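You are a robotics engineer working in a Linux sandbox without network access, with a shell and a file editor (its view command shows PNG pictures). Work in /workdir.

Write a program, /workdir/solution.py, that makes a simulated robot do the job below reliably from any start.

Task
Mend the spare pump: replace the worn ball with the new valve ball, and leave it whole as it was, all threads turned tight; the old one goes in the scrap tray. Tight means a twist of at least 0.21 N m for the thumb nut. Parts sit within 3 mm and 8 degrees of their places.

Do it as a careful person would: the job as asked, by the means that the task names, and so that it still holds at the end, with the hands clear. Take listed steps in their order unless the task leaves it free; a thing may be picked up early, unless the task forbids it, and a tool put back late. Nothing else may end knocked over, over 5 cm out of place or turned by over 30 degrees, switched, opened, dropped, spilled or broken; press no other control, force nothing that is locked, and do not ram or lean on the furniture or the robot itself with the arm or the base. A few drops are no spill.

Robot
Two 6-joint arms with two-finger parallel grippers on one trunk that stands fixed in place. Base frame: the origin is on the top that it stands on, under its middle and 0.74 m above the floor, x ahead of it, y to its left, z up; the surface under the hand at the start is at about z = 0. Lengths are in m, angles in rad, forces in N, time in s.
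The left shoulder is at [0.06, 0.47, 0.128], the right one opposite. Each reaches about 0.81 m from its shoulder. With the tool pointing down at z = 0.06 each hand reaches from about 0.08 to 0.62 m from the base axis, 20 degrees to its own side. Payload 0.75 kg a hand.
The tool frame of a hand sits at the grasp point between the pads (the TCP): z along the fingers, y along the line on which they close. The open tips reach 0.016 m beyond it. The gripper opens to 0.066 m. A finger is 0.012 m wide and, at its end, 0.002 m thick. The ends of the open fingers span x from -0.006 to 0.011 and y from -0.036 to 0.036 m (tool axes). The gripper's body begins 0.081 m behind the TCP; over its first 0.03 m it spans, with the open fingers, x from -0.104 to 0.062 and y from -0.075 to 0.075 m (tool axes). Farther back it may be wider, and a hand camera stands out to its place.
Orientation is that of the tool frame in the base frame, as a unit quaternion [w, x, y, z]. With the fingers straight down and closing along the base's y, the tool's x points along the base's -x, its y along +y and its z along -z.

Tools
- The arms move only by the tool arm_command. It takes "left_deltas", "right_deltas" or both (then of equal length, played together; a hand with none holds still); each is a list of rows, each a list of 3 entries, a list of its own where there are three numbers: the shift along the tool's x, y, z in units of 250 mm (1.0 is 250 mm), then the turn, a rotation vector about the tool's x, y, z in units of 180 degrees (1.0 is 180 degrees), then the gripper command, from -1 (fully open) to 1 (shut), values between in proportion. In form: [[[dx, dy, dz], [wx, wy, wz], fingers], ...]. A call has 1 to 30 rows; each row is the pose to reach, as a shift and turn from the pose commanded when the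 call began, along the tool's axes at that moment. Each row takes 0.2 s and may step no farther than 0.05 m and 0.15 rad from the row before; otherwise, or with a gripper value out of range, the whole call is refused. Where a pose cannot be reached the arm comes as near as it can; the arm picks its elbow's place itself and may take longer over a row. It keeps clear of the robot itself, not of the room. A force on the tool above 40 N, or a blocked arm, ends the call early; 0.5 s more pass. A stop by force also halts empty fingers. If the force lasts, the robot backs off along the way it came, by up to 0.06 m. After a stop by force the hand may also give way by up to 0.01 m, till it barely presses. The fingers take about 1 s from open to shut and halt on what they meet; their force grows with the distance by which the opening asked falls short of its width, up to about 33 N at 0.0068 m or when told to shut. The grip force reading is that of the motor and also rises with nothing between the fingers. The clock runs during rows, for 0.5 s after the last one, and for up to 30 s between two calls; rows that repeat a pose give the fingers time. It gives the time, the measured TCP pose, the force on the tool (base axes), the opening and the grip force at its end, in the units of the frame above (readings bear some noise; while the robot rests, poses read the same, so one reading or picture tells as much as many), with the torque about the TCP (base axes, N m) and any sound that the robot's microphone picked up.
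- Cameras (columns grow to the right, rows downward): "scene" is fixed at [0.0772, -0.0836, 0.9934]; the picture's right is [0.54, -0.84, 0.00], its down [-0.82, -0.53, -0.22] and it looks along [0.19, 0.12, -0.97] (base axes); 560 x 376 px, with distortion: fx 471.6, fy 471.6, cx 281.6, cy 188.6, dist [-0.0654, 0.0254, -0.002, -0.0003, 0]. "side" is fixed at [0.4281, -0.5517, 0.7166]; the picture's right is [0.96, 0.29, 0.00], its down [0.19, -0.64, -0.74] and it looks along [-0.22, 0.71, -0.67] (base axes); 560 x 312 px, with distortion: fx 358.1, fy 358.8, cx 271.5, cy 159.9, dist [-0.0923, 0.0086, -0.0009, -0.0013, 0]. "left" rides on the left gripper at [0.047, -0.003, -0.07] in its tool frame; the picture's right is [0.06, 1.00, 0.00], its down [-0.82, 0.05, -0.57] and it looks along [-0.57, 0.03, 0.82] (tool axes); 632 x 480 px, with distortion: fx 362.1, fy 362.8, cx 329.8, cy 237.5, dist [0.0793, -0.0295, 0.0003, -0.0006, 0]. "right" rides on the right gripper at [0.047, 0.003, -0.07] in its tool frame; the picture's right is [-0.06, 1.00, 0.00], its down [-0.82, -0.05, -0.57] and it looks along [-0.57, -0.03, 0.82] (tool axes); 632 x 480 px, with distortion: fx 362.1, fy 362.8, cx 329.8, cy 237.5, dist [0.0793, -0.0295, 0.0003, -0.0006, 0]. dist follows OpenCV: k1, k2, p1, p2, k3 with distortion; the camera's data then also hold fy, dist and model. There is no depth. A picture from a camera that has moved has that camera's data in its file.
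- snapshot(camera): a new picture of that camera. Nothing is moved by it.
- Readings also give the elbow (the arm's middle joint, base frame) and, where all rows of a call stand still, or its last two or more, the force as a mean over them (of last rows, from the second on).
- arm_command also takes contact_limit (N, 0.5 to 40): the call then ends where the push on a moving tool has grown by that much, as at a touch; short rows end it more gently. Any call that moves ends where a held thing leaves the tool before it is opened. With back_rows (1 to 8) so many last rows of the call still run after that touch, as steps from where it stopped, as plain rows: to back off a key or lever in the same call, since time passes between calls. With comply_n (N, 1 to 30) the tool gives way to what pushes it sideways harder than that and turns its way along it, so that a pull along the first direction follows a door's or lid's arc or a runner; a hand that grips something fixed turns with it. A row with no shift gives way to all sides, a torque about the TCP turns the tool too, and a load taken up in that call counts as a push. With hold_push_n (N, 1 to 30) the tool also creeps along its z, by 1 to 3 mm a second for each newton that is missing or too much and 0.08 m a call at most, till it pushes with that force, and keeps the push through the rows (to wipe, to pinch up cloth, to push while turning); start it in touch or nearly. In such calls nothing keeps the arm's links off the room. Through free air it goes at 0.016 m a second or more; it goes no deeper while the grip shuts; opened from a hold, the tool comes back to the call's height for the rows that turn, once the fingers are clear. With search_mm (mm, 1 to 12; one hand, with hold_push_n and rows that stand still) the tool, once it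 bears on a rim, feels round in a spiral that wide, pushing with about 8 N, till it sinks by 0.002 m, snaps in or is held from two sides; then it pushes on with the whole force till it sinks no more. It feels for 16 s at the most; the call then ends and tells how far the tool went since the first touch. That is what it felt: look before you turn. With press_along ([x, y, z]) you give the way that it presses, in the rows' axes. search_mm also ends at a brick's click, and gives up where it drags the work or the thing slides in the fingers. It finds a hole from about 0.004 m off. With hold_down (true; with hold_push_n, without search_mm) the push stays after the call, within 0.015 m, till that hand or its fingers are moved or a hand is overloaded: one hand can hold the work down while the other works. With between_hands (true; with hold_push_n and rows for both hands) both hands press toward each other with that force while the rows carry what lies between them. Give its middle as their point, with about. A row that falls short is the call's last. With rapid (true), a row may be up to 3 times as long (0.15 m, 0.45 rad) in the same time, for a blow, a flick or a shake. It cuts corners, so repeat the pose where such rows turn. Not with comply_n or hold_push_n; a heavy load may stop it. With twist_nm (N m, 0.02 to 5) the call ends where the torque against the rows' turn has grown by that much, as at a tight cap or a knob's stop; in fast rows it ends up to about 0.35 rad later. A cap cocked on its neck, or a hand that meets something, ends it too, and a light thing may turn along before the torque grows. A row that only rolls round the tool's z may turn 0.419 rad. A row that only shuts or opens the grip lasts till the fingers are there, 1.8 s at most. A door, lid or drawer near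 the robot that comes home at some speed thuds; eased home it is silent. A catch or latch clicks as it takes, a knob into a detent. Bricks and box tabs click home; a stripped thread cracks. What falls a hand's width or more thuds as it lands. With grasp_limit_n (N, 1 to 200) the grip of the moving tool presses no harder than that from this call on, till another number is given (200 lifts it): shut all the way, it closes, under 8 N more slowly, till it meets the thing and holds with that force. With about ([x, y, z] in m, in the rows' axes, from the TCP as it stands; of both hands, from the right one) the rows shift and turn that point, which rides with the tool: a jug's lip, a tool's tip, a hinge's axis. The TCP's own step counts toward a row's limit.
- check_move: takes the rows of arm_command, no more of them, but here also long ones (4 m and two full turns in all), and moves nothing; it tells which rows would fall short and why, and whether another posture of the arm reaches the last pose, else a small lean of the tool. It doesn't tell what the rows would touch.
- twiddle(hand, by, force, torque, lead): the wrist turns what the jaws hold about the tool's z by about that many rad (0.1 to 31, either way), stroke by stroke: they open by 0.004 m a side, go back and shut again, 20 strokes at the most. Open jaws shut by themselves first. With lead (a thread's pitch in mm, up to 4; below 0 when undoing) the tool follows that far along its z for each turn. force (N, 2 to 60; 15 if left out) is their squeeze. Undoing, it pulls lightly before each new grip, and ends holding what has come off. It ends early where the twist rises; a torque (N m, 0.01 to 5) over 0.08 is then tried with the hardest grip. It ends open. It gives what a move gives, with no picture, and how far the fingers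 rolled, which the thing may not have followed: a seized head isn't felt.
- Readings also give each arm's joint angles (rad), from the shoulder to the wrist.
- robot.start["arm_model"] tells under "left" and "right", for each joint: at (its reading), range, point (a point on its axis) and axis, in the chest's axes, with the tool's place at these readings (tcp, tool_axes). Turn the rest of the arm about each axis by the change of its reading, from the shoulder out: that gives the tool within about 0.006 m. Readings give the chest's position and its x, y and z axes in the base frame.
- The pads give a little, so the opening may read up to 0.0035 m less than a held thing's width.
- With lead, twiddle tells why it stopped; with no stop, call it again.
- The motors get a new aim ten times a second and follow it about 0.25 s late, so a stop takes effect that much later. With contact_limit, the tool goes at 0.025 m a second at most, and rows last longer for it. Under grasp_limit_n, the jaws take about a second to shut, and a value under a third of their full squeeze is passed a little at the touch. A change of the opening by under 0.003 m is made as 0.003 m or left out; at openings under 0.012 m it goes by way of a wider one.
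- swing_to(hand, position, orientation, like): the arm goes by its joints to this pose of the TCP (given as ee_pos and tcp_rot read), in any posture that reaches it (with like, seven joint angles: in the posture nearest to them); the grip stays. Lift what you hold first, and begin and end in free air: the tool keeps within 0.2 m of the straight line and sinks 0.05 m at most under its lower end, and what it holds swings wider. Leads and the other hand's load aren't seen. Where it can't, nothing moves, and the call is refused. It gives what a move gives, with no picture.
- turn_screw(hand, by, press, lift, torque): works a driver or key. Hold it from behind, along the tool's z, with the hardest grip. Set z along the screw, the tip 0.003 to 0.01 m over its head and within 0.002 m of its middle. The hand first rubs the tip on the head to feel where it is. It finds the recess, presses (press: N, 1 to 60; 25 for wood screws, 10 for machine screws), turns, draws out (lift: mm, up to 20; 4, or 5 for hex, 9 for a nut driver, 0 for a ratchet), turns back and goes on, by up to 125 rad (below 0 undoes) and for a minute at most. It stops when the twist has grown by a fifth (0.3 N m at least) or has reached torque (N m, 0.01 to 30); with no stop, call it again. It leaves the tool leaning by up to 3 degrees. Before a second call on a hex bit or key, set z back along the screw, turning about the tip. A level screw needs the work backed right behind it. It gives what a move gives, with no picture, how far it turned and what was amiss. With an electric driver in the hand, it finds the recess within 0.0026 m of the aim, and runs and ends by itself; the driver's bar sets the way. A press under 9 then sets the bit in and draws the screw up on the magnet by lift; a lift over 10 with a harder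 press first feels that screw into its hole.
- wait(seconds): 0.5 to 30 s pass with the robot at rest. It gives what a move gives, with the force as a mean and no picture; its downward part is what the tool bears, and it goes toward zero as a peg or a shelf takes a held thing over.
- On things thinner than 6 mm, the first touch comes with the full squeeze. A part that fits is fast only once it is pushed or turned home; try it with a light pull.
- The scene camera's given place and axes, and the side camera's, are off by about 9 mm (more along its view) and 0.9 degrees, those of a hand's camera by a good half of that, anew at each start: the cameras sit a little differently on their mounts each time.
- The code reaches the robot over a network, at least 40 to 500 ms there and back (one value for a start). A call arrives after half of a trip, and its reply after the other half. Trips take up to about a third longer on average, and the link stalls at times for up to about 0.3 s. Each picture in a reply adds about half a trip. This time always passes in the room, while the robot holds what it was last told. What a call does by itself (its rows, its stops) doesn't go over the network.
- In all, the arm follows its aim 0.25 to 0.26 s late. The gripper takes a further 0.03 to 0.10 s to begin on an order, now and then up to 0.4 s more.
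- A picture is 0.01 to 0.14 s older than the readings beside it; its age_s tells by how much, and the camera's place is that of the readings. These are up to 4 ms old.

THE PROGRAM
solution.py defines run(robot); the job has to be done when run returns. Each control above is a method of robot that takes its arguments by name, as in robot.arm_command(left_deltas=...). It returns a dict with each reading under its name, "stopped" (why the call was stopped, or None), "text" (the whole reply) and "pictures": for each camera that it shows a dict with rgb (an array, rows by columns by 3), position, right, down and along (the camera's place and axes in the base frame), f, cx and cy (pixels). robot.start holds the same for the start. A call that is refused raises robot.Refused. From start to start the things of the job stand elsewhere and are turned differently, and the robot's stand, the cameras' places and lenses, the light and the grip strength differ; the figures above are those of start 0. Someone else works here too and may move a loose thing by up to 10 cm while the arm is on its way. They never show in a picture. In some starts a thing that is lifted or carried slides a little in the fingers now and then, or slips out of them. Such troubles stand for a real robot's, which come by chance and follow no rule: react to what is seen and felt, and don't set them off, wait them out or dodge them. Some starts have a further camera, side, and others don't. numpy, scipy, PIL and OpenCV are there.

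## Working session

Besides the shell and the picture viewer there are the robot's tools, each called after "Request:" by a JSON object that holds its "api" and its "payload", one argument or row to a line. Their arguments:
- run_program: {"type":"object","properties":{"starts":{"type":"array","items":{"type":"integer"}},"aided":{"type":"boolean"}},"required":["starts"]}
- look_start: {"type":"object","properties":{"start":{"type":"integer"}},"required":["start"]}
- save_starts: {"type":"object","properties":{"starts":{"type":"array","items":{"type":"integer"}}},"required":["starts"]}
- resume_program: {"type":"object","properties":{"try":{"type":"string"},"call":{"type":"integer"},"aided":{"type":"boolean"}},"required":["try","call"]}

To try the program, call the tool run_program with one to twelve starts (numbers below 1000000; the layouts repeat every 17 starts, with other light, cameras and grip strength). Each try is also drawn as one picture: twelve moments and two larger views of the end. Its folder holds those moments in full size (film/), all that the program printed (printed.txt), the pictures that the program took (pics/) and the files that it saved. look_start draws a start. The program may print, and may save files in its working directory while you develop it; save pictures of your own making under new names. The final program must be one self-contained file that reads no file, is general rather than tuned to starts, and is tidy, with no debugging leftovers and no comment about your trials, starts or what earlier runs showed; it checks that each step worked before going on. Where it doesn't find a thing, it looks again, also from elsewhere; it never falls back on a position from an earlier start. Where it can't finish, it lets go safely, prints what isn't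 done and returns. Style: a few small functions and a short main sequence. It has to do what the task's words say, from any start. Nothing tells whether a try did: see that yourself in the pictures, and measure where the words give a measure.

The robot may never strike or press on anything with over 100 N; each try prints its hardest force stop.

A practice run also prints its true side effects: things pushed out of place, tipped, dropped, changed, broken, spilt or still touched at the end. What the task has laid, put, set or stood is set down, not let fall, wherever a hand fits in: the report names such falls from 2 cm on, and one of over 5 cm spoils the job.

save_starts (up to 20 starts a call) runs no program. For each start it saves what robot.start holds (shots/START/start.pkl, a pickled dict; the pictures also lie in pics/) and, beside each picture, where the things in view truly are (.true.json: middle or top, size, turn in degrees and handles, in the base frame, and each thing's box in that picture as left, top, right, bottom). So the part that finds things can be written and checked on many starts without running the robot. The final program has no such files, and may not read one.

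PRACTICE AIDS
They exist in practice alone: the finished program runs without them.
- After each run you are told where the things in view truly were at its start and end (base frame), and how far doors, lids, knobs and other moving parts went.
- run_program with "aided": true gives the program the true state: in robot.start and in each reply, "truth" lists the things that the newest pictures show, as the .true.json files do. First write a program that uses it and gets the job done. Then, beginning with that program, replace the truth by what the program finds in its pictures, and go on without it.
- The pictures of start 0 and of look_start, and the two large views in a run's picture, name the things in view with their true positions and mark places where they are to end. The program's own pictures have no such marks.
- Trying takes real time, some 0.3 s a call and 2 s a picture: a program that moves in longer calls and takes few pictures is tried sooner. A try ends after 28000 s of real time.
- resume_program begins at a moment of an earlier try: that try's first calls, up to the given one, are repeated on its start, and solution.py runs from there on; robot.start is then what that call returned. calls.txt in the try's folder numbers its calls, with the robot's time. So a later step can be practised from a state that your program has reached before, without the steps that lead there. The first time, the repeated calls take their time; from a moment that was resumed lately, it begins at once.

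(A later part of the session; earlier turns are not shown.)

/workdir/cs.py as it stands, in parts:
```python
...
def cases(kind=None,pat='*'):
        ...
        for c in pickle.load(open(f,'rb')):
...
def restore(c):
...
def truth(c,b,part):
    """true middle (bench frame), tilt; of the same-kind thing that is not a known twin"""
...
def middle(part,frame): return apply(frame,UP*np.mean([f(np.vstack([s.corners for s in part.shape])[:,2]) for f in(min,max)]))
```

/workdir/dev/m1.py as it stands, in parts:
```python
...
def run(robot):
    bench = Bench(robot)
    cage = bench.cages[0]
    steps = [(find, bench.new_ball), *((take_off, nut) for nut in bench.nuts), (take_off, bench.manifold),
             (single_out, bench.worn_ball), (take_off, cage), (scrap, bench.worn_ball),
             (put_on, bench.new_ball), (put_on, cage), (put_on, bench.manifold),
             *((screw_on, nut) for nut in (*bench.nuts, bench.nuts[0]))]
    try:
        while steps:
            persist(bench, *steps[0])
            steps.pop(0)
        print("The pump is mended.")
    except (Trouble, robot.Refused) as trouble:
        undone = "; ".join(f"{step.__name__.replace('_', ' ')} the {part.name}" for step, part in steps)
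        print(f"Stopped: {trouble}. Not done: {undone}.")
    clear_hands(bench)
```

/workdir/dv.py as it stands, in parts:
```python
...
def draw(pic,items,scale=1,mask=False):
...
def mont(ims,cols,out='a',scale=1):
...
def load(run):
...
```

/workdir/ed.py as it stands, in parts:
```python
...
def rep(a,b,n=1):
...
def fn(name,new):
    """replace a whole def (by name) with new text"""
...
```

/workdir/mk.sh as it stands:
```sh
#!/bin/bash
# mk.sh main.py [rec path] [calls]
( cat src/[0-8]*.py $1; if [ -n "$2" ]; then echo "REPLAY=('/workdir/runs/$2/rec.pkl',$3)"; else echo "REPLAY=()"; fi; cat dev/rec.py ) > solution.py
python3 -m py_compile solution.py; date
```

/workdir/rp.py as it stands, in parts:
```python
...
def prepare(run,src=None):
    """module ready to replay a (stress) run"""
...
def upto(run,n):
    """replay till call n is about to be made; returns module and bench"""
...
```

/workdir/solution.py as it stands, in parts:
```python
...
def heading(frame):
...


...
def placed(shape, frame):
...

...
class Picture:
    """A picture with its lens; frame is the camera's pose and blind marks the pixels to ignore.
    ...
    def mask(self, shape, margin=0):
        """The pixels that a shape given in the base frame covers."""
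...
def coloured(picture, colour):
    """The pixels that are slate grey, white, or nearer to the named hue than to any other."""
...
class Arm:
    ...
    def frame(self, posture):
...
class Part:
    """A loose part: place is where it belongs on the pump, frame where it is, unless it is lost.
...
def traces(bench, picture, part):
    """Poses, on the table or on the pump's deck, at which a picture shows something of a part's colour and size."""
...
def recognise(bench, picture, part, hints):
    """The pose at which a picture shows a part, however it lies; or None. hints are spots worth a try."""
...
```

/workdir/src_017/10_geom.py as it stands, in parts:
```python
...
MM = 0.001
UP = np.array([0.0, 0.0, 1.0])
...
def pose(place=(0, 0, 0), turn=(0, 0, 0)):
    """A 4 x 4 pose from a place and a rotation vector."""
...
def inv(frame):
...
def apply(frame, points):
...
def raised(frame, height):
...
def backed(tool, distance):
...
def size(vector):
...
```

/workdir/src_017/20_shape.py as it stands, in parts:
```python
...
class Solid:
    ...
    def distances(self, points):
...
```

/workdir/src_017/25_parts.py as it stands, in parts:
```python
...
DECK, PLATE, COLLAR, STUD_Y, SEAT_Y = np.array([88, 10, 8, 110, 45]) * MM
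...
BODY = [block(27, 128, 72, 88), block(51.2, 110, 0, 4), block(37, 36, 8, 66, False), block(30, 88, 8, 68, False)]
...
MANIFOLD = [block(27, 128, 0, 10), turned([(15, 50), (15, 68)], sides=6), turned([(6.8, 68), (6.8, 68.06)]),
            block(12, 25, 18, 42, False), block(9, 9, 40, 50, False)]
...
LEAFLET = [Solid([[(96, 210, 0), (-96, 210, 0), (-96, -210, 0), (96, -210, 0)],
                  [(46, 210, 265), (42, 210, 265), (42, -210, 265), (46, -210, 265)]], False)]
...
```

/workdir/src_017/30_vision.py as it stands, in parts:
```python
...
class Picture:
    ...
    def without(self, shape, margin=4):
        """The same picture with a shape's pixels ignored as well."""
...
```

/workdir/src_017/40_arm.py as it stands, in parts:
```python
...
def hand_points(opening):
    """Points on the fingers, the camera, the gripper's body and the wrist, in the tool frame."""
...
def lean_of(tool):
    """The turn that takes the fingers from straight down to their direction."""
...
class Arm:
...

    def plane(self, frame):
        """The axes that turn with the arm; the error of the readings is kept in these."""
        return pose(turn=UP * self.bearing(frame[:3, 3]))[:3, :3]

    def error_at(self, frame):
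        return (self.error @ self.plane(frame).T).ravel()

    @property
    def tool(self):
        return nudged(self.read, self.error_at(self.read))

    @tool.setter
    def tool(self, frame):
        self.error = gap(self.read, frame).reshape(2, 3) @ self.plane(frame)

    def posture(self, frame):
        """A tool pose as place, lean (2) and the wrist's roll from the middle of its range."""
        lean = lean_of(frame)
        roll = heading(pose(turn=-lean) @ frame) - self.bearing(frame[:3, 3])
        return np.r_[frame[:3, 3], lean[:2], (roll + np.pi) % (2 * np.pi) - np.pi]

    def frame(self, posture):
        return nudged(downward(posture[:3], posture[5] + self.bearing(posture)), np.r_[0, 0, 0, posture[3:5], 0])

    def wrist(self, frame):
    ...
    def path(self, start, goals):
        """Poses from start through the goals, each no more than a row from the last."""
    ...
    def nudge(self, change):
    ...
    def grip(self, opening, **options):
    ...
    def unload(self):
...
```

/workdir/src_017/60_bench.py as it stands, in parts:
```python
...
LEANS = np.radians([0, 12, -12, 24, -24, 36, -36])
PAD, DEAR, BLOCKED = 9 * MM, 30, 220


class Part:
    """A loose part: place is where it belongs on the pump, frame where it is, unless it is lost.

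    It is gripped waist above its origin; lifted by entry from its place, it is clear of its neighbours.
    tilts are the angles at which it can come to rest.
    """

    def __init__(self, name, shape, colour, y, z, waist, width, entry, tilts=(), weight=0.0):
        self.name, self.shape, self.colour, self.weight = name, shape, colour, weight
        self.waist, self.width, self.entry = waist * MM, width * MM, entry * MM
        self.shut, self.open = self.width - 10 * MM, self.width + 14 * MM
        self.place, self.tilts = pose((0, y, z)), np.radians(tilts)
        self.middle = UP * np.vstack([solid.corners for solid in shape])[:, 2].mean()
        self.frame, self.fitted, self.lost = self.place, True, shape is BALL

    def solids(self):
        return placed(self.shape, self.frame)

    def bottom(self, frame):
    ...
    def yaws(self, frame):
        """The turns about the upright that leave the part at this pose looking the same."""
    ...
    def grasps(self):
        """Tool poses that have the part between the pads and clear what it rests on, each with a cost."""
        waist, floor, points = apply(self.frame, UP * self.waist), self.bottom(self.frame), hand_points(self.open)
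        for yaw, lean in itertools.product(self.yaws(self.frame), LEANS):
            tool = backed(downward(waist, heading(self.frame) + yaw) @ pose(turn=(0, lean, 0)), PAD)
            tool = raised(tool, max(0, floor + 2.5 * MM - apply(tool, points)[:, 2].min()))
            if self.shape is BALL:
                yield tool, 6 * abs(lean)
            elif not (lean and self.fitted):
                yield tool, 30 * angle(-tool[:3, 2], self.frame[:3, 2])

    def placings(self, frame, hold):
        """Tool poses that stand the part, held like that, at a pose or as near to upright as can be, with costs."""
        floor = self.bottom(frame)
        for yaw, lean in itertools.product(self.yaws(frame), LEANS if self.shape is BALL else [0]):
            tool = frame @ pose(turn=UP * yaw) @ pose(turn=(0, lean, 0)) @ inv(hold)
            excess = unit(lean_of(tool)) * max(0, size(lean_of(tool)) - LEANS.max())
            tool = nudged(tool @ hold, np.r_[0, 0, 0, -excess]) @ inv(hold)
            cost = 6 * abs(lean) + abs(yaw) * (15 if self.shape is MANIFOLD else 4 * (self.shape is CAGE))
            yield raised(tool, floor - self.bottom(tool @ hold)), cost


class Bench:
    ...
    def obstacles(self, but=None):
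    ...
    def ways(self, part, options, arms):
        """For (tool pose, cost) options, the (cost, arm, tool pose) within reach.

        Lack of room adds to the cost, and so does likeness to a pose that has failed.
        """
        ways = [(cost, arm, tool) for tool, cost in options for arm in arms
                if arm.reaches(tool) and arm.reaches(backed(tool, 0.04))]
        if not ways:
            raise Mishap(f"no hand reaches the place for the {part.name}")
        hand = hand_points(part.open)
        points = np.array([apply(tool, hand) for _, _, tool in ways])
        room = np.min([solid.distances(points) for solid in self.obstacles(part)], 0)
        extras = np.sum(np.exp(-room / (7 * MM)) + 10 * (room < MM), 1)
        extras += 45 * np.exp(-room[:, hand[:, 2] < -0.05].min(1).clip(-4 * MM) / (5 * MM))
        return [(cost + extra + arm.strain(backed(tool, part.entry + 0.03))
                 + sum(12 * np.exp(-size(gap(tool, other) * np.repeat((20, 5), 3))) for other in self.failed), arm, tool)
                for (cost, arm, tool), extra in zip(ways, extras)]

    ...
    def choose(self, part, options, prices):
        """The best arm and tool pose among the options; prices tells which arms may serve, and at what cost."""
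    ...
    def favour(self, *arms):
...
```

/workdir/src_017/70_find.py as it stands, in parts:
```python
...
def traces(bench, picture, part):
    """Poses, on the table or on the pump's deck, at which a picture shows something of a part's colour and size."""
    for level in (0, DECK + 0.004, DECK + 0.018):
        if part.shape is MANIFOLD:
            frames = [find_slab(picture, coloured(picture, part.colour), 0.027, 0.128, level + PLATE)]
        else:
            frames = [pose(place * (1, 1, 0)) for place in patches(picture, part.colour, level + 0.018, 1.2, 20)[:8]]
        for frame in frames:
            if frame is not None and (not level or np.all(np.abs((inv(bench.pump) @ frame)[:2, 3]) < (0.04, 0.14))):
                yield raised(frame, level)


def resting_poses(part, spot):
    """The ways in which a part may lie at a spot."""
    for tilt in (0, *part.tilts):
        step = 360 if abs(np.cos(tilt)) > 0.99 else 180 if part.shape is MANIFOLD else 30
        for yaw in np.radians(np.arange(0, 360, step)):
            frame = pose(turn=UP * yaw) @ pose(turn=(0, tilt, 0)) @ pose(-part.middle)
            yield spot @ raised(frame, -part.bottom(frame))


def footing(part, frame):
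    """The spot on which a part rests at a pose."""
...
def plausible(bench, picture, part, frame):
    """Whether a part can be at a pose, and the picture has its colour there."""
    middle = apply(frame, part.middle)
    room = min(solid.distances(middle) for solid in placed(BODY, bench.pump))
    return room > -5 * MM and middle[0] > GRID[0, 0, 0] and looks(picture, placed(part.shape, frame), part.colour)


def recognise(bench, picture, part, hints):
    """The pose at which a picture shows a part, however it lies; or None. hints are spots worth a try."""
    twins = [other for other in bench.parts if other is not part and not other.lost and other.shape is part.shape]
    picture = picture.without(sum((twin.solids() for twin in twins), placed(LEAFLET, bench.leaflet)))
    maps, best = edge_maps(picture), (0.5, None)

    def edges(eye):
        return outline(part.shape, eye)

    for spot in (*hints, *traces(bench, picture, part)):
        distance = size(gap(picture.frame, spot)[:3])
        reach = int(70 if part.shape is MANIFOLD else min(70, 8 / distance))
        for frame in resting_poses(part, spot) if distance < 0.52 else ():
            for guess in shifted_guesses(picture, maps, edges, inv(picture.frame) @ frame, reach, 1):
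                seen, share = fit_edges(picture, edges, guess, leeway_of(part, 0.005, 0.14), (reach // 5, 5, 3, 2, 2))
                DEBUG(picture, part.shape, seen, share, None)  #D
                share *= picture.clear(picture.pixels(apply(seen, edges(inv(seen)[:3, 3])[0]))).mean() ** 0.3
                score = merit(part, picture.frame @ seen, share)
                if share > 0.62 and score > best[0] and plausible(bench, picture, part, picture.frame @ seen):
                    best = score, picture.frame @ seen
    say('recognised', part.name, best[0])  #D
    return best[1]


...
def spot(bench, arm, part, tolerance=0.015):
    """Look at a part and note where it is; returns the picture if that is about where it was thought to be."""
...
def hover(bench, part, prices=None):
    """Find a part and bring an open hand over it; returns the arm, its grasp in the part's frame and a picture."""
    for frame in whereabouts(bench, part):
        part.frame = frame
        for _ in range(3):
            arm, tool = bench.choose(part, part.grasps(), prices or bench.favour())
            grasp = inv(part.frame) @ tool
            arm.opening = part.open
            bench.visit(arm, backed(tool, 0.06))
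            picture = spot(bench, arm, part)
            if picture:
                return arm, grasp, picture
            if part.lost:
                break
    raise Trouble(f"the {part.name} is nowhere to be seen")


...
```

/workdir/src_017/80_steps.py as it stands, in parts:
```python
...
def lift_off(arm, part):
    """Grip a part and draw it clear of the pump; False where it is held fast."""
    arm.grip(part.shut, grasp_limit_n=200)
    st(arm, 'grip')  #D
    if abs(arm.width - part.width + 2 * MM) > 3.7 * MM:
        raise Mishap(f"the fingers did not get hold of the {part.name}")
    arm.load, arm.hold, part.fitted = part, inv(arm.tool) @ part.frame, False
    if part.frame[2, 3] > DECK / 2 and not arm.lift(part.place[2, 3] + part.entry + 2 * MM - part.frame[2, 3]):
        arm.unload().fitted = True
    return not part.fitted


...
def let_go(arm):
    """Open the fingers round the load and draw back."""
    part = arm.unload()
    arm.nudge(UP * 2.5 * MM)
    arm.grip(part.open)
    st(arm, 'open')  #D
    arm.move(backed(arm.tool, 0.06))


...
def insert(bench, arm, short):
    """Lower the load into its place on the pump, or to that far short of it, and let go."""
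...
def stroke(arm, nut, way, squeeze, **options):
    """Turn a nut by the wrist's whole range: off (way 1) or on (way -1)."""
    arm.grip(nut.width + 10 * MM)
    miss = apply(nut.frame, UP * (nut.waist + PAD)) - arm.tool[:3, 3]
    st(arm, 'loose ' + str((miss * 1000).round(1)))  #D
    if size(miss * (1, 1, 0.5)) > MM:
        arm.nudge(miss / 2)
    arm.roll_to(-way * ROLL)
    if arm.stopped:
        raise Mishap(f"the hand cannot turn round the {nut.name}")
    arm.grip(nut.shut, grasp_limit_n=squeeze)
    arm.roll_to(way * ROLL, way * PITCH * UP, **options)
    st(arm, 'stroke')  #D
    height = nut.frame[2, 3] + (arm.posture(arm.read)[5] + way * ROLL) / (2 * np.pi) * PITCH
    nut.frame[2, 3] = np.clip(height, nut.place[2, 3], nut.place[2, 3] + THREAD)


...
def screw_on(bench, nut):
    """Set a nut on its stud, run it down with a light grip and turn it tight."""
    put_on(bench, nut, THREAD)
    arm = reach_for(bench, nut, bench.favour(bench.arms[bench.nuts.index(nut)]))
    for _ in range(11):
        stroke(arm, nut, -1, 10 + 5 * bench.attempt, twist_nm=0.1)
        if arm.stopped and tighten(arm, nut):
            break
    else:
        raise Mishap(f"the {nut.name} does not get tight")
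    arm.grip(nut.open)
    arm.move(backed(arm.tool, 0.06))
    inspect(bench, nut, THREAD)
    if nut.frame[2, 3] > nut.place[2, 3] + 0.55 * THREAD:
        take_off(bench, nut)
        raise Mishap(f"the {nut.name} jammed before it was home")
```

View /workdir/view/a.jpg

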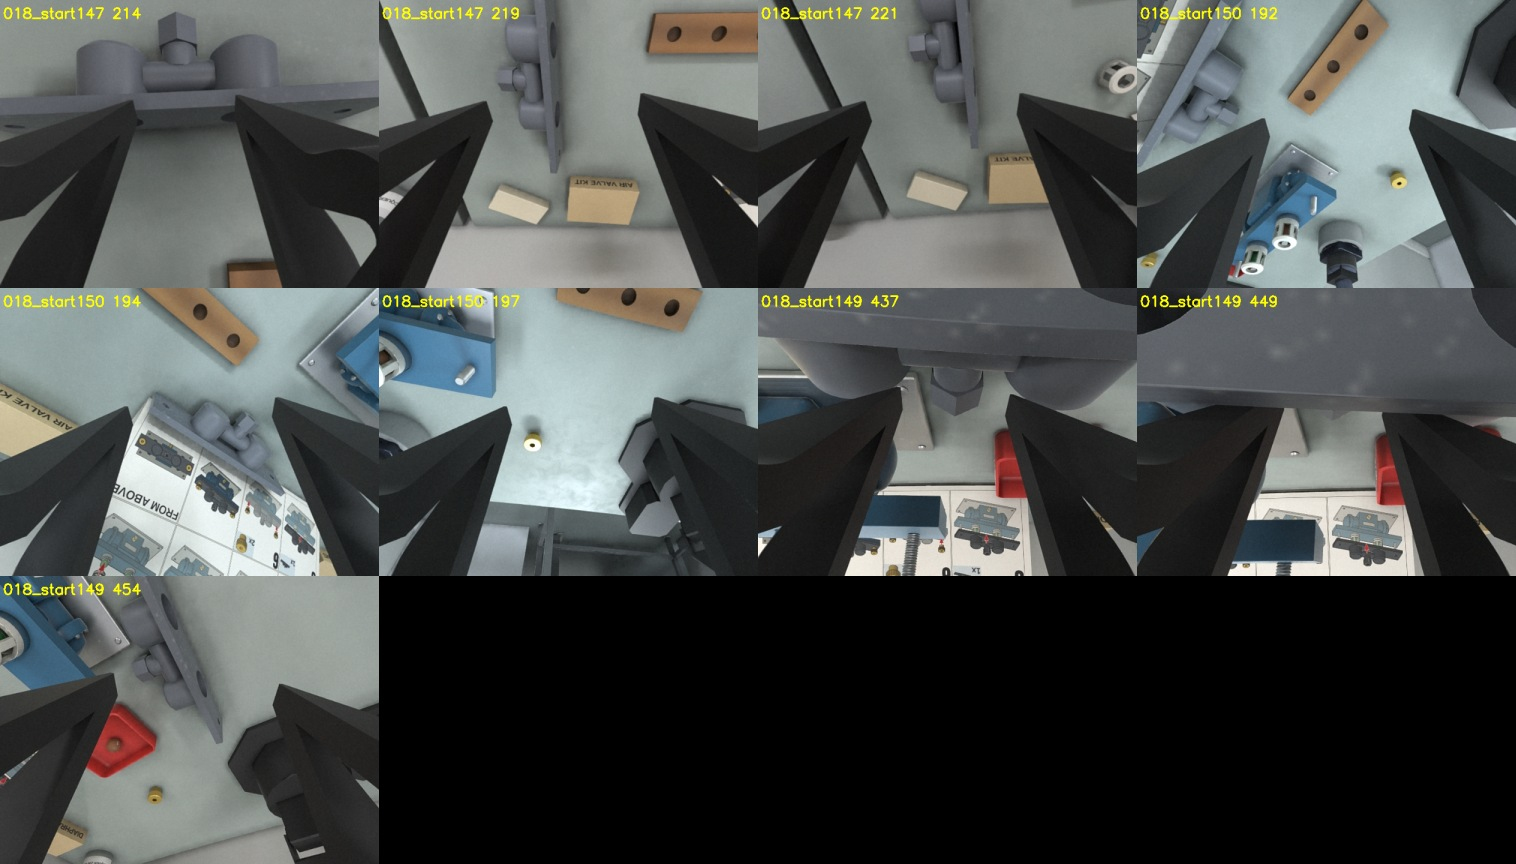

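```bash
cd /workdir && cat dv.py | head -30; cat > t32.py <<'E'
import sys,pickle
from rp import *
out={}
for run,ns in (('018_start147',(171,173,214,219,221)),('018_start150',(192,194)),('018_start149',(433,454,456))):
    S=prepare(run); rec=S.recognise
    def r2(bench,picture,part,hints):
        if S.REC.n in ns:
            out[run,S.REC.n]=dict(n=S.REC.n,data=list(S.REC.old[S.REC.n][2]['pictures'].values())[0],cast=picture.cast,frame=picture.frame,blind=picture.blind,hints=list(hints),pump=bench.pump,leaflet=bench.leaflet,truth=S.REC.truth)
        if S.REC.n>=max(ns): raise Halt
        return rec(bench,picture,part,hints)
    S.recognise=r2
    with contextlib.redirect_stdout(io.StringIO()), contextlib.suppress(Halt): S.run(None)
pickle.dump(out,open('cache_side.pkl','wb')); print(list(out))
E
OMP_NUM_THREADS=1 python3 t32.py
cat > t33.py <<'E'
import pickle,numpy as np,cv2,types,sys
import solution as S
from dv import mont,draw
S.say=lambda *a:None
C=pickle.load(open('cache_side.pkl','rb')); ims=[]
for k,c in C.items():
    p=S.Picture(c['data'],c['cast']); p.frame=c['frame']; p.blind=c['blind']
    part=S.Part("manifold", S.MANIFOLD, "slate", 0, S.DECK, 57, 30, 38, (27, 95), weight=5)
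    b=types.SimpleNamespace(parts=[],pump=c['pump'],leaflet=c['leaflet'])
    fits=[]; S.DEBUG=lambda p,sh,f,s,i: fits.append((s,f,p))
    f=S.recognise(b,p,part,c['hints']); fits.sort(key=lambda e:-e[0])
    tr=list(S.traces(b,fits[0][2] if fits else p,part))
    print(k,f is not None,[round(e[0],2) for e in fits[:3]],[(t[:3,3].round(3).tolist(),round(np.degrees(S.heading(t)))) for t in tr],[(t['centre'],t['yaw']) for t in c['truth'] if t['name']=='manifold'], np.median(p.hue[p.mask(S.placed(S.MANIFOLD,p.frame@fits[0][1]))>p.blind],0) if fits else '')
    im=draw(p,[(S.MANIFOLD,fits[0][1])] if fits else [],1,True); m=S.coloured(fits[0][2] if fits else p,'slate'); im[m]=im[m]*.6+np.array([100,0,0]); ims.append(im)
mont(ims,4,'a',.6)
E
OMP_NUM_THREADS=1 python3 t33.py | sed 's/np.float64//g'
```

```text
import glob,pickle,time,sys,os
for f in sorted(glob.glob('/workdir/src/[0-8]*.py')): exec(compile(open(f).read(),f,'exec'))
np.set_printoptions(precision=4, suppress=True, linewidth=200)
def nominal(side):
    s=1 if side=='left' else -1
    return pose((0.047,-0.0029*s,-0.07),(0,0,-0.06*s))@pose(turn=(0,-np.radians(35),0))@pose(turn=(0,0,np.pi/2))
def T_of(p,R):
    T=np.eye(4);T[:3,:3]=R;T[:3,3]=p;return T
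def draw(pic,items,scale=1,mask=False):
    im=cv2.resize(pic.rgb[...,::-1].clip(0,255).astype(np.uint8),None,fx=scale,fy=scale,interpolation=cv2.INTER_CUBIC)
    for k,(shape,seen) in enumerate(items):
        e=outline(shape,inv(seen)[:3,3]) if isinstance(shape,list) else shape
        for u,v in traced(pic,*e,seen)[1]: cv2.circle(im,(int(round(((u+.5)*scale-.5)*4)),int(round(((v+.5)*scale-.5)*4))),4,[(0,0,255),(255,0,255),(0,255,0),(255,255,0)][k%4],-1,cv2.LINE_AA,2)
    if mask: cv2.drawContours(im,[(c*scale).astype(np.int32) for c in cv2.findContours(pic.blind,cv2.RETR_LIST,cv2.CHAIN_APPROX_SIMPLE)[0]],-1,(0,255,255),1)
    return im
def mont(ims,cols,out='a',scale=1):
    ims=[cv2.resize(i,None,fx=scale,fy=scale,interpolation=cv2.INTER_AREA if scale<1 else cv2.INTER_CUBIC) for i in ims]
    H=max(i.shape[0] for i in ims);W=max(i.shape[1] for i in ims)
    m=np.zeros((-(-len(ims)//cols)*H,cols*W,3),np.uint8)
    for k,i in enumerate(ims): m[k//cols*H:k//cols*H+i.shape[0],k%cols*W:k%cols*W+i.shape[1]]=i
    cv2.imwrite('/workdir/view/'+out+'.jpg',m,[cv2.IMWRITE_JPEG_QUALITY,93])
def g6(d): return f"{(d[:3]*1000).round(1)}mm {np.degrees(d[3:]).round(2)}deg"
def load(run):
    f=open(f'/workdir/runs/{run}/rec.pkl','rb'); out=[]
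    while True:
        try: out.append(pickle.load(f))
        except Exception: return out
def snaps(R,cam): return [(i,r[2]['pictures'][cam]) for i,r in enumerate(R) if i and r[0]=='snapshot' and cam in r[2]['pictures']]
def DEBUG(*a): pass
[('018_start147', 171), ('018_start147', 173), ('018_start147', 214), ('018_start147', 219), ('018_start147', 221), ('018_start150', 192), ('018_start150', 194), ('018_start149', 433), ('018_start149', 454), ('018_start149', 456)]
('018_start147', 171) False [(0.47), (0.46), (0.41)] [([0.435, 0.0, 0.0], 4)] [([0.418, -0.033, 0.024], -73.0)] [ 0.0091 -0.0909]
('018_start147', 173) True [(0.82), (0.67), (0.65)] [([0.44, -0.05, 0.0], 16)] [([0.418, -0.033, 0.024], -73.0)] [ 0.0085 -0.0917]
('018_start147', 214) False [(0.52), (0.31), (0.31)] [([0.465, -0.51, 0.0], -88)] [([0.414, -0.511, 0.024], 0.0)] [ 0.0065 -0.0817]
('018_start147', 219) False [(0.38), (0.32), (0.32)] [([0.36, -0.505, 0.0], 88)] [([0.414, -0.511, 0.024], 0.0)] [ 0.008 -0.081]
('018_start147', 221) False [] [] [([0.414, -0.511, 0.024], 0.0)] 
('018_start150', 192) False [(0.44), (0.42), (0.41)] [] [([0.361, -0.151, 0.024], -92.0)] [-0.1133 -0.0909]
('018_start150', 194) False [(0.86), (0.76), (0.73)] [] [([0.361, -0.151, 0.024], -92.0)] [-0.3996 -0.249 ]
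('018_start149', 433) True [(1.0), (0.99), (0.98)] [([0.135, 0.195, 0.0], -4)] [([0.147, 0.198, 0.024], -95.0)] [-0.2075 -0.1391]
('018_start149', 454) False [(0.94), (0.94), (0.86)] [([0.145, 0.16, 0.0], -4)] [([0.155, 0.201, 0.024], -95.0)] [-0.3821 -0.2541]
('018_start149', 456) True [(0.98), (0.41), (0.4)] [([0.145, 0.2, 0.0], -4)] [([0.155, 0.201, 0.024], -95.0)] [-0.0028 -0.0873]
```

View /workdir/view/a.jpg

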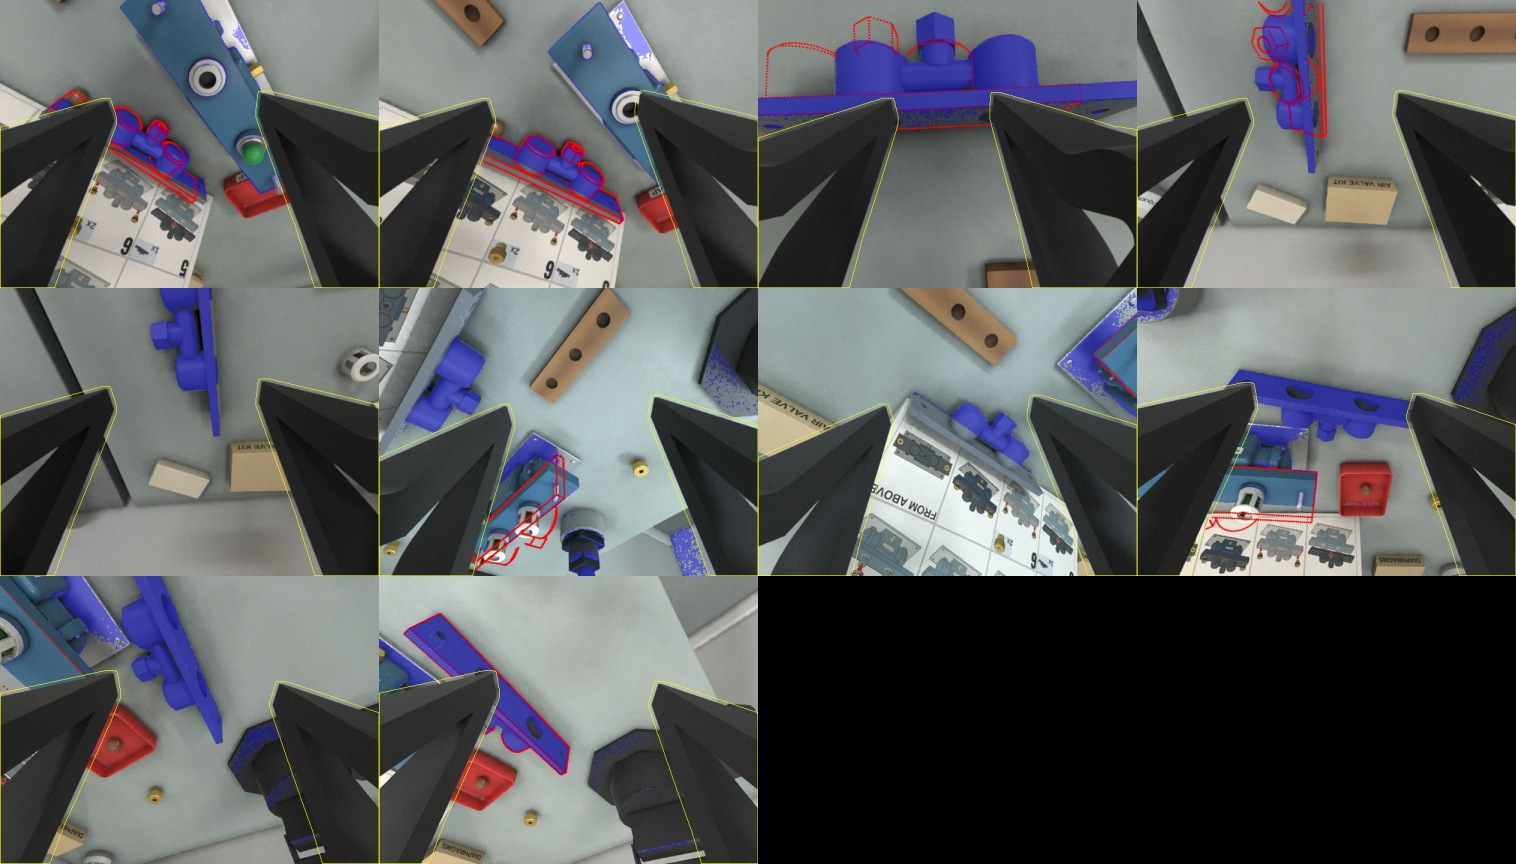

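```bash
cd /workdir && cat > t34.py <<'E'
from rp import *
np.set_printoptions(precision=3,suppress=True,linewidth=200)
R=load('018_start149')
for n in (543,633,638,665):
    S,b=upto('018_start149',n+1); a=b.arms[0]; r=R[n][2]
    hp=S.hand_points(a.width); pts=S.apply(a.tool,hp)
    d=np.array([s.distances(pts) for s in b.obstacles(b.manifold)]); i,j=np.unravel_index(d.argmin(),d.shape)
    dm=np.array([s.distances(pts) for s in b.manifold.solids()]); 
    print(n,len(list(R[n][1].values())[0]),'tool',a.tool[:3,3],np.degrees(a.posture(a.tool)[3:]).round(),'F',r['left_force'],r['left_ft_torque'],'room',d.min().round(3),hp[j],b.obstacles(b.manifold)[i].corners.mean(0),'man',dm.min().round(3),'j',r['left_joint angles'])
    print('   stud in tool',S.apply(S.inv(a.tool)@b.pump,(0,.11,.113)),'deck corner',S.apply(S.inv(a.tool)@b.pump,(-.027,.128,.088)),S.apply(S.inv(a.tool)@b.pump,(.027,.128,.088)))
E
OMP_NUM_THREADS=1 python3 t34.py
```

```text
543 18 tool [0.2155 0.2105 0.1057] [ 1. 24. 54.] F [0.9, 0.9, 1.3] [-0.17, -0.06, 0.1] room 0.001 [-0.0133 -0.0378 -0.0144] [0.2346 0.1722 0.1005] man 0.057 j [0.829, 0.096, 0.0, 1.941, 0.316, 1.433, 0.658]
   stud in tool [-0.0174 -0.0367 -0.0153] deck corner [-0.0014 -0.0209  0.019 ] [-0.0506 -0.0162 -0.0028]
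633 16 tool [0.2337 0.2167 0.0993] [   3.   23. -134.] F [-1.1, 2.0, -0.1] [-0.12, -0.05, 0.01] room 0.002 [0.0099 0.0285 0.0059] [0.2353 0.0622 0.08  ] man 0.048 j [0.796, 0.138, 0.0, 1.904, 0.276, 1.45, -2.587]
   stud in tool [ 0.0021  0.0439 -0.0155] deck corner [-0.0151  0.0306  0.0192] [ 0.0336  0.0214 -0.0021]
638 14 tool [0.2373 0.2185 0.0956] [   3.   23. -136.] F [0.5, 3.1, 6.8] [-0.3, -0.05, 0.1] room -0.001 [0.0099 0.0281 0.0059] [0.2353 0.0622 0.08  ] man 0.047 j [0.782, 0.143, 0.0, 1.911, 0.278, 1.433, -2.621]
   stud in tool [-0.0014  0.0465 -0.0171] deck corner [-0.019   0.0332  0.0174] [ 0.0296  0.0233 -0.0038]
665 1 tool [0.2393 0.2191 0.0916] [ 4. 23. 41.] F [0.7, 4.1, 4.1] [-0.26, -0.03, 0.06] room 0.0 [-0.0064 -0.0282  0.0059] [0.2353 0.0622 0.08  ] man 0.042 j [0.785, 0.157, 0.0, 1.906, 0.262, 1.433, 0.468]
   stud in tool [ 0.002  -0.0474 -0.0209] deck corner [ 0.0204 -0.0357  0.0138] [-0.0277 -0.0227 -0.0072]
```

```bash
cd /workdir && cat ed.py && grep -n "\.open\b\|\.shut\b\|\.width" src/6* src/7* src/8* dev/m1.py | cut -c1-150 && cat > /tmp/e.py <<'E'
import sys; sys.path.insert(0,'/workdir')
from ed import *
rep('''PAD, DEAR, BLOCKED = 9 * MM, 30, 220
''','''PAD, SLACK, PINCH = 9 * MM, 14 * MM, 10 * MM
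DEAR, BLOCKED = 30, 220
''')
rep('''    It is gripped waist above its origin; lifted by entry from its place, it is clear of its neighbours.
    tilts are the angles at which it can come to rest.
''','''    It is gripped waist above its origin, where it is girth across. Lifted by entry from its place, it is clear
    of its neighbours. tilts are the angles at which it can come to rest.
''')
rep("waist, width, entry, tilts=()","waist, girth, entry, tilts=()")
rep('''        self.waist, self.width, self.entry = waist * MM, width * MM, entry * MM
        self.shut, self.open = self.width - 10 * MM, self.width + 14 * MM
''','''        self.waist, self.girth, self.entry = waist * MM, girth * MM, entry * MM
''')
rep('''    def solids(self):
''','''    @property
    def on_edge(self):
        return self.shape is MANIFOLD and self.frame[2, 2] < 0.5

    @property
    def width(self):
        return PLATE if self.on_edge else self.girth

    def solids(self):
''')
rep('''        waist, floor, points = apply(self.frame, UP * self.waist), self.bottom(self.frame), hand_points(self.open)
''','''        waist, points = apply(self.frame, UP * self.waist), hand_points(self.width + SLACK)
        floor = self.bottom(self.frame)
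''')
rep('''    def placings(self, frame, hold):''','''    def edge_grasps(self):
        """The same for the upper edge of the manifold's plate."""
        side = np.sign(self.frame[2, 0])
        edge = self.frame @ pose((side * 0.027, 0, PLATE / 2), (0, -side * np.pi / 2, 0))
        return [(edge @ pose(turn=UP * roll), 0) for roll in (np.pi / 2, -np.pi / 2)]

    def placings(self, frame, hold):''')
rep('''        floor = self.bottom(frame)
        for yaw, lean in itertools.product(self.yaws(frame), LEANS if''','''        floor, most = self.bottom(frame), np.radians(52) if self.shape is MANIFOLD else LEANS.max()
        for yaw, lean in itertools.product(self.yaws(frame), LEANS if''')
rep("size(lean_of(tool)) - LEANS.max())","size(lean_of(tool)) - most)")
rep('''        hand = hand_points(part.open)
        points = np.array([apply(tool, hand) for _, _, tool in ways])
        room = np.min([solid.distances(points) for solid in self.obstacles(part)], 0)
        extras = np.sum(np.exp(-room / (7 * MM)) + 10 * (room < MM), 1)
''','''        hand = hand_points(part.width + SLACK)
        points = np.array([[apply(backed(tool, back), hand) for _, _, tool in ways] for back in (0, 0.06)])
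        room, entrance = np.min([solid.distances(points) for solid in self.obstacles(part)], 0)
        extras = np.sum(np.exp(-room / (7 * MM)) + 10 * (room < MM), 1) + BLOCKED * (entrance.min(1) < 3 * MM)
''')
rep('''            arm, tool = bench.choose(part, part.grasps(), prices or bench.favour())
''','''            grasps = part.edge_grasps() if part.on_edge else part.grasps()
            arm, tool = bench.choose(part, grasps, prices or bench.favour())
''')
rep("arm.opening = part.open","arm.opening = part.width + SLACK")
rep("arm.grip(part.shut, grasp","arm.grip(part.width - PINCH, grasp")
rep("arm.grip(part.open)","arm.grip(arm.width + SLACK)")
rep("arm.grip(nut.shut,","arm.grip(nut.width - PINCH,",2)
rep("arm.grip(nut.open)","arm.grip(nut.width + SLACK)")
fn('resting_poses','''def resting_poses(part, spot):
    """The ways in which a part may lie at a spot."""
    slides, step = ((0, 0.04, -0.04), 180) if part.shape is MANIFOLD else ([0], 30)
    for tilt, slide in itertools.product((0, *part.tilts), slides):
        for yaw in np.radians(np.arange(0, 360, step)) if abs(np.cos(tilt)) < 0.99 else [0]:
            frame = pose((0, slide, 0), UP * yaw) @ pose(turn=(0, tilt, 0)) @ pose(-part.middle)
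            yield spot @ raised(frame, -part.bottom(frame))
''')
rep("for solid in placed(BODY, bench.pump))\n    return room","for solid in placed(BODY, bench.pump) + placed(LEAFLET, bench.leaflet))\n    return room")
rep("sum((twin.solids() for twin in twins), placed(LEAFLET, bench.leaflet)))","sum((twin.solids() for twin in twins), []))")
rep("for spot in (*hints, *traces(bench, picture, part)):","for spot in (*hints, *traces(bench, picture.without(placed(LEAFLET, bench.leaflet)), part)):")
E
python3 /tmp/e.py; sed -i 's/(put_on, bench.new_ball), (put_on, cage), (put_on, bench.manifold),/*((put_on, part) for part in (bench.new_ball, *bench.cages, bench.manifold)),/; s/(take_off, cage), /(take_off, bench.cages[0]), /; /^    cage = bench.cages\[0\]$/d' dev/m1.py; ./mk.sh dev/m1.py; time OMP_NUM_THREADS=1 python3 t33.py | sed 's/np.float64//g' | cut -c1-70; cat t24.py; cat cs.py
```

```text
import glob
def rep(a,b,n=1):
    hits=[f for f in glob.glob('/workdir/src/*.py') if a in open(f).read()]
    assert len(hits)==1,(hits,a); s=open(hits[0]).read(); assert s.count(a)==n,(s.count(a),a); open(hits[0],'w').write(s.replace(a,b))
def fn(name,new):
    """replace a whole def (by name) with new text"""
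    import ast
    hits=[]
    for f in glob.glob('/workdir/src/*.py'):
        for node in ast.walk(ast.parse(open(f).read())):
            if isinstance(node,(ast.FunctionDef,ast.ClassDef)) and node.name==name: hits.append((f,node))
    assert len(hits)==1,(name,hits); f,node=hits[0]; L=open(f).read().split('\n')
    L[node.lineno-1:node.end_lineno]=new.strip('\n').split('\n'); open(f,'w').write('\n'.join(L))
src/60_bench.py:18:        self.waist, self.width, self.entry = waist * MM, width * MM, entry * MM
src/60_bench.py:19:        self.shut, self.open = self.width - 10 * MM, self.width + 14 * MM
src/60_bench.py:36:        waist, floor, points = apply(self.frame, UP * self.waist), self.bottom(self.frame), hand_points(self.open)
src/60_bench.py:151:        hand = hand_points(part.open)
src/70_find.py:194:            arm.opening = part.open
src/80_steps.py:23:    arm.grip(part.shut, grasp_limit_n=200)
src/80_steps.py:25:    if abs(arm.width - part.width + 2 * MM) > 3.7 * MM:
src/80_steps.py:45:    arm.grip(part.open)
src/80_steps.py:197:    arm.grip(nut.width + 10 * MM)
src/80_steps.py:205:    arm.grip(nut.shut, grasp_limit_n=squeeze)
src/80_steps.py:224:    arm.grip(nut.width + 10 * MM)
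src/80_steps.py:226:    arm.grip(nut.shut, grasp_limit_n=200)
src/80_steps.py:247:    arm.grip(nut.open)
dev/m1.py:9:            arm.grip(min(WIDE, arm.width + 12 * MM))
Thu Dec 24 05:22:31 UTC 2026
('018_start147', 171) False [(0.46), (0.45), (0.43)] [([0.45, -0.005, 
('018_start147', 173) True [(0.86), (0.86), (0.86)] [([0.455, -0.015, 
('018_start147', 214) True [(0.91), (0.63), (0.52)] [([0.465, -0.51, 0
('018_start147', 219) True [(0.79), (0.74), (0.45)] [([0.36, -0.505, 0
('018_start147', 221) False [] [] [([0.414, -0.511, 0.024], 0.0)] 
('018_start150', 192) False [(0.57), (0.54), (0.49)] [([0.385, -0.085,
('018_start150', 194) False [(1.0), (1.0), (0.86)] [([0.395, -0.15, 0.
('018_start149', 433) True [(0.98), (0.98), (0.97)] [([0.135, 0.195, 0
('018_start149', 454) True [(0.98), (0.96), (0.94)] [([0.145, 0.16, 0.
('018_start149', 456) True [(0.98), (0.97), (0.85)] [([0.145, 0.2, 0.0
from cs import *
import dv,multiprocessing as mp
def one(c):
    b,pic,part=restore(c); t=truth(c,b,part); sh=[]
    dv.say=lambda *a: sh.append(a[-1])
    hints=list(c['hints'])[:2]+[raised(footing(part,b.pump@part.place),h*part.entry) for h in (0,.5,.9)]
    t0=time.process_time(); r=recognise(b,pic,part,hints); dt=time.process_time()-t0
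    vis=t is not None and pic.clear(pic.shows_at(t[0][None]))[0]
    if r is None: return ('FN' if vis else 'TN',c['run'][-3:],c['n'],part.name,0,dt,None)
    ok=t is not None and size(middle(part,r)-t[0])<.018
    tilt=np.degrees(angle(r[:3,2],UP)); kind='FP' if not ok else 'TP' if part.shape is BALL or abs(tilt-t[1])<30 else 'ORI'
    if part.name=='new ball': kind='TP'
    inside=(pic.mask(placed(part.shape,r))>0)&(pic.blind==0); g=pic.rgb.mean(2)
    return (kind,c['run'][-3:],c['n'],part.name,sh[-1],dt,(round(coloured(pic,part.colour)[inside].mean(),2),round(float(np.percentile(g[inside],75)/np.median(g[pic.blind==0])),2),np.median(pic.hue[inside],0).round(2),round(size(r[:3,3]-pic.frame[:3,3]),2)))
C=[c for c in cases('rec') if len(sys.argv)<2 or str(c['part']) in sys.argv[1]]
with mp.Pool(2) as P: out=P.map(one,C,1)
import collections
print(collections.Counter((o[3].split()[-1],o[0]) for o in out),'cpu',np.percentile([o[5] for o in out],[50,90,100]))
for o in out:
    if o[0] in('FP','ORI') or o[0]=='TP' and (o[4]<.75): print(*o[:4],round(o[4],2),*o[6])
print('FN',[o[1]+':'+str(o[2])+o[3] for o in out if o[0]=='FN'])
from dv import *
def say(*a): pass
def cmp(*a): pass
def cases(kind=None,pat='*'):
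    for f in sorted(glob.glob(f'cache/{pat}.pkl')):
        for c in pickle.load(open(f,'rb')):
            if kind in(None,c['kind']): yield c
class FakeArm:
    load=None
    def __init__(s,*a): pass
def restore(c):
    global Arm
    Arm=FakeArm
    import dv; dv.Arm=FakeArm
    b=Bench(None)
    for p,s in zip(b.parts,c['parts']): p.__dict__.update(copy.deepcopy(s))
    b.__dict__.update(c['things'])
    pic=Picture(c['data'],c['cast']); pic.frame=c['frame']; pic.blind=(np.unpackbits(c['blind'])[:pic.blind.size].reshape(pic.blind.shape)*255).astype(np.uint8)
    return b,pic,b.parts[c['part']]
def truth(c,b,part):
    """true middle (bench frame), tilt; of the same-kind thing that is not a known twin"""
    c0=[t for t in c['truth0'] if t['name']=='manifold'][0]['centre']; c0=np.array([c0[0],c0[1],0])
    T=[(apply(b.pump,np.array(t['centre'])-c0),t['tilt'],t['name']) for t in c['truth'] if 'centre' in t and part.name.split()[-1]==t['name'].split()[-1]]
    for o in b.parts:
        if o is not part and o.shape is part.shape and not o.lost: T=[t for t in T if size((t[0]-o.frame[:3,3])[:2])>0.015]
    if part.shape is BALL: T=[t for t in T if ('worn' in t[2])==('worn' in part.name) and ('new' in t[2])==('new' in part.name)]
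    return T[0] if T else None
def middle(part,frame): return apply(frame,UP*np.mean([f(np.vstack([s.corners for s in part.shape])[:,2]) for f in(min,max)]))
real	0m34.235s
user	0m34.041s
sys	0m0.081s
```

```bash
cd /workdir && python3 - <<'E'
from ed import *
rep('''    part = arm.unload()
    arm.nudge(UP * 2.5''','''    arm.unload()
    arm.nudge(UP * 2.5''')
E
./mk.sh dev/m1.py; sed -e 's/^for k,c in C.items():/for k,c in [(k,c) for k,c in C.items() if k[1] in (171,192,194,221)]:/' -e 's/; fits.sort/; fits=[e for e in fits if (p.frame@e[1])[2,3]<.06]; fits.sort/' -e 's/; m=S.coloured.*; ims/; ims/' -e 's/mont(ims,4,.a.,.6)/mont(ims,2,"a",1)/' t33.py > t33b.py; OMP_NUM_THREADS=1 python3 t33b.py | sed 's/np.float64//g'
```

```text
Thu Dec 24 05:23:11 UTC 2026
('018_start147', 171) False [(0.45), (0.42), (0.41)] [([0.45, -0.005, 0.0], 16)] [([0.418, -0.033, 0.024], -73.0)] [ 0.0206 -0.0394]
('018_start147', 221) False [] [] [([0.414, -0.511, 0.024], 0.0)] 
('018_start150', 192) False [] [([0.385, -0.085, 0.0], -2)] [([0.361, -0.151, 0.024], -92.0)] 
('018_start150', 194) False [] [([0.395, -0.15, 0.0], -2)] [([0.361, -0.151, 0.024], -92.0)] 
```

```bash
cd /workdir && python3 - <<'E'
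from ed import *
rep("for spot in (*hints, *traces(bench, picture.without(placed(LEAFLET, bench.leaflet)), part)):","for spot in (*hints, *traces(bench, picture, part)):")
rep('''    """Poses, on the table or on the pump's deck, at which a picture shows something of a part's colour and size."""
''','''    """Poses, on the table or on the pump's deck, at which a picture shows something of a part's colour and size.

    The leaflet with its drawings is ignored, but for a strip at its foot.
    """
    picture = picture.without(placed(LEAFLET, bench.leaflet @ pose((0.04, 0, 0))))
''')
E
./mk.sh dev/m1.py;  OMP_NUM_THREADS=1 python3 t33b.py | sed 's/np.float64//g'; python3 - <<'E'
import pickle,glob
c=pickle.load(open(sorted(glob.glob('/workdir/cache/*.pkl'))[0],'rb'))[0]; print(c['parts'][0].keys())
E
time OMP_NUM_THREADS=1 python3 t24.py 2>&1 | cut -c1-900
```

```text
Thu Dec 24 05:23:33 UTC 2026
('018_start147', 171) True [(0.87), (0.66), (0.6)] [([0.45, -0.005, 0.0], 14)] [([0.418, -0.033, 0.024], -73.0)] [ 0.009  -0.0906]
('018_start147', 221) False [] [] [([0.414, -0.511, 0.024], 0.0)] 
('018_start150', 192) True [(0.91), (0.91), (0.53)] [([0.385, -0.085, 0.0], -2)] [([0.361, -0.151, 0.024], -92.0)] [ 0.0054 -0.0886]
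('018_start150', 194) True [(0.84), (0.84), (0.66)] [([0.395, -0.15, 0.0], -2)] [([0.361, -0.151, 0.024], -92.0)] [ 0.0021 -0.087 ]
dict_keys(['frame', 'place', 'fitted', 'lost'])
Counter({('nut', 'TP'): 85, ('cage', 'TP'): 59, ('nut', 'TN'): 47, ('manifold', 'TP'): 42, ('manifold', 'TN'): 35, ('cage', 'TN'): 24, ('ball', 'TP'): 23, ('cage', 'FN'): 10, ('nut', 'FN'): 9, ('nut', 'ORI'): 5, ('cage', 'FP'): 4, ('manifold', 'FN'): 1, ('nut', 'FP'): 1}) cpu [1.4064 3.1039 5.687 ]
ORI 106 380 left nut 0.79 0.86 0.85 [0.21 0.57] 0.31
TP 117 176 manifold 0.64 0.93 0.71 [ 0.01 -0.09] 0.3
ORI 127 69 left nut 0.85 0.87 0.95 [0.21 0.58] 0.31
FP 127 519 cage 0.78 0.9 1.4 [0.07 0.  ] 0.33
TP 128 205 manifold 0.72 0.85 0.68 [ 0.01 -0.09] 0.28
TP 130 240 cage 0.68 0.67 1.12 [0.06 0.02] 0.29
TP 111 326 cage 0.71 0.61 1.45 [0.06 0.  ] 0.3
TP 111 353 cage 0.56 0.62 1.51 [0.05 0.01] 0.14
TP 111 367 cage 0.68 0.6 1.36 [0.05 0.02] 0.14
TP 111 420 cage 0.7 0.59 1.31 [0.06 0.02] 0.13
FP 111 456 cage 0.63 0.38 1.26 [ 0.04 -0.  ] 0.5
TP 117 583 left nut 0.65 0.89 1.09 [0.22 0.6 ] 0.14
ORI 117 736 right nut 0.75 0.84 1.11 [0.2  0.54] 0.3
FP 117 739 right nut 0.81 0.95 0.76 [0.21 0.64] 0.12
ORI 117 774 right nut 0.88 0.81 0.88 [0.2 0.6] 0.41
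TP 117 811 right nut 0.64 0.85 0.69 [0.2  0.54] 0.41
TP 117 820 right nut 0.65 0.71 0.6 [0.21 0.54] 0.44
TP 117 829 right nut 0.65 0.78 0.68 [0.2  0.54] 0.44
TP 117 838 right nut 0.66 0.74 0.68 [0.2  0.54] 0.44
TP 117 847 right nut 0.65 0.8 0.68 [0.21 0.55] 0.44
TP 117 856 right nut 0.68 0.81 0.69 [0.2  0.54] 0.44
FP 121 213 cage 0.65 0.53 1.11 [ 0.04 -0.02] 0.31
TP 126 286 cage 0.71 0.69 1.53 [0.05 0.  ] 0.13
TP 126 289 cage 0.7 0.75 1.41 [0.05 0.01] 0.16
TP 126 308 cage 0.75 0.46 1.26 [0.05 0.  ] 0.27
TP 127 472 left nut 0.72 0.93 1.23 [0.21 0.58] 0.13
TP 128 209 cage 0.64 0.5 1.23 [0.05 0.01] 0.13
TP 128 395 cage 0.7 0.55 1.33 [0.06 0.01] 0.13
TP 128 432 cage 0.71 0.56 1.3 [0.06 0.01] 0.13
TP 129 520 right nut 0.75 0.94 1.0 [0.21 0.6 ] 0.13
ORI 130 515 left nut 0.86 0.86 0.86 [0.22 0.6 ] 0.18
FP 131 210 cage 0.67 0.08 1.48 [ 0.05 -0.01] 0.28
TP 131 217 cage 0.63 0.63 1.3 [0.04 0.01] 0.23
FN ['117:248right nut', '117:263right nut', '127:531cage', '128:243manifold', '130:231cage', '130:233cage', '111:388cage', '111:451cage', '117:401cage', '117:617left nut', '117:818right nut', '117:827right nut', '117:836right nut', '117:845right nut', '117:854right nut', '126:311cage', '126:319cage', '128:709right nut', '131:206cage', '131:212cage']
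real	5m4.067s
user	9m53.680s
sys	0m3.525s
```

```bash
cd /workdir && cat > t35.py <<'E'
from cs import *
import dv
ims=[]
for c in cases('rec'):
    if (c['run'][-3:],c['n']) in [('127',519),('111',456),('121',213),('131',210),('117',739),('128',243)]:
        b,pic,part=restore(c); t=truth(c,b,part)
        hints=list(c['hints'])[:2]+[raised(footing(part,b.pump@part.place),h*part.entry) for h in (0,.5,.9)]
        r=recognise(b,pic,part,hints); print(c['run'],c['n'],part.name,None if r is None else middle(part,r),t and t[0])
        im=draw(pic,[(part.shape,inv(pic.frame)@r)] if r is not None else []); cv2.putText(im,c['run']+' '+str(c['n']),(5,25),0,.8,(0,255,255),2); ims.append(im)
mont(ims,3,'a',.8)
E
OMP_NUM_THREADS=1 python3 t35.py
```

```text
Traceback (most recent call last):
  File "/workdir/t35.py", line 8, in <module>
    r=recognise(b,pic,part,hints); print(c['run'],c['n'],part.name,None if r is None else middle(part,r),t and t[0])
  File "/workdir/src/70_find.py", line 130, in recognise
    say('recognised', part.name, best[0])  #D
    ^^^
NameError: name 'say' is not defined
```

```bash
cd /workdir && sed -i 's/^ims=\[\]/ims=[]; dv.say=lambda *a:0/' t35.py && OMP_NUM_THREADS=1 python3 t35.py
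```

```text
015_start127 519 cage [0.4204 0.1654 0.0243] [ 0.1742 -0.1176  0.017 ]
015_start128 243 manifold None [0.2511 0.2207 0.046 ]
016_start111 456 cage [0.443  0.2436 0.024 ] [ 0.2716 -0.0713  0.017 ]
016_start117 739 right nut [ 0.1433 -0.2213  0.0242] [ 0.1417 -0.2378  0.012 ]
016_start121 213 cage [ 0.3094 -0.1362  0.0193] [ 0.2791 -0.0851  0.111 ]
016_start131 210 cage [ 0.3739 -0.2707  0.019 ] [ 0.1909 -0.0857  0.111 ]
```

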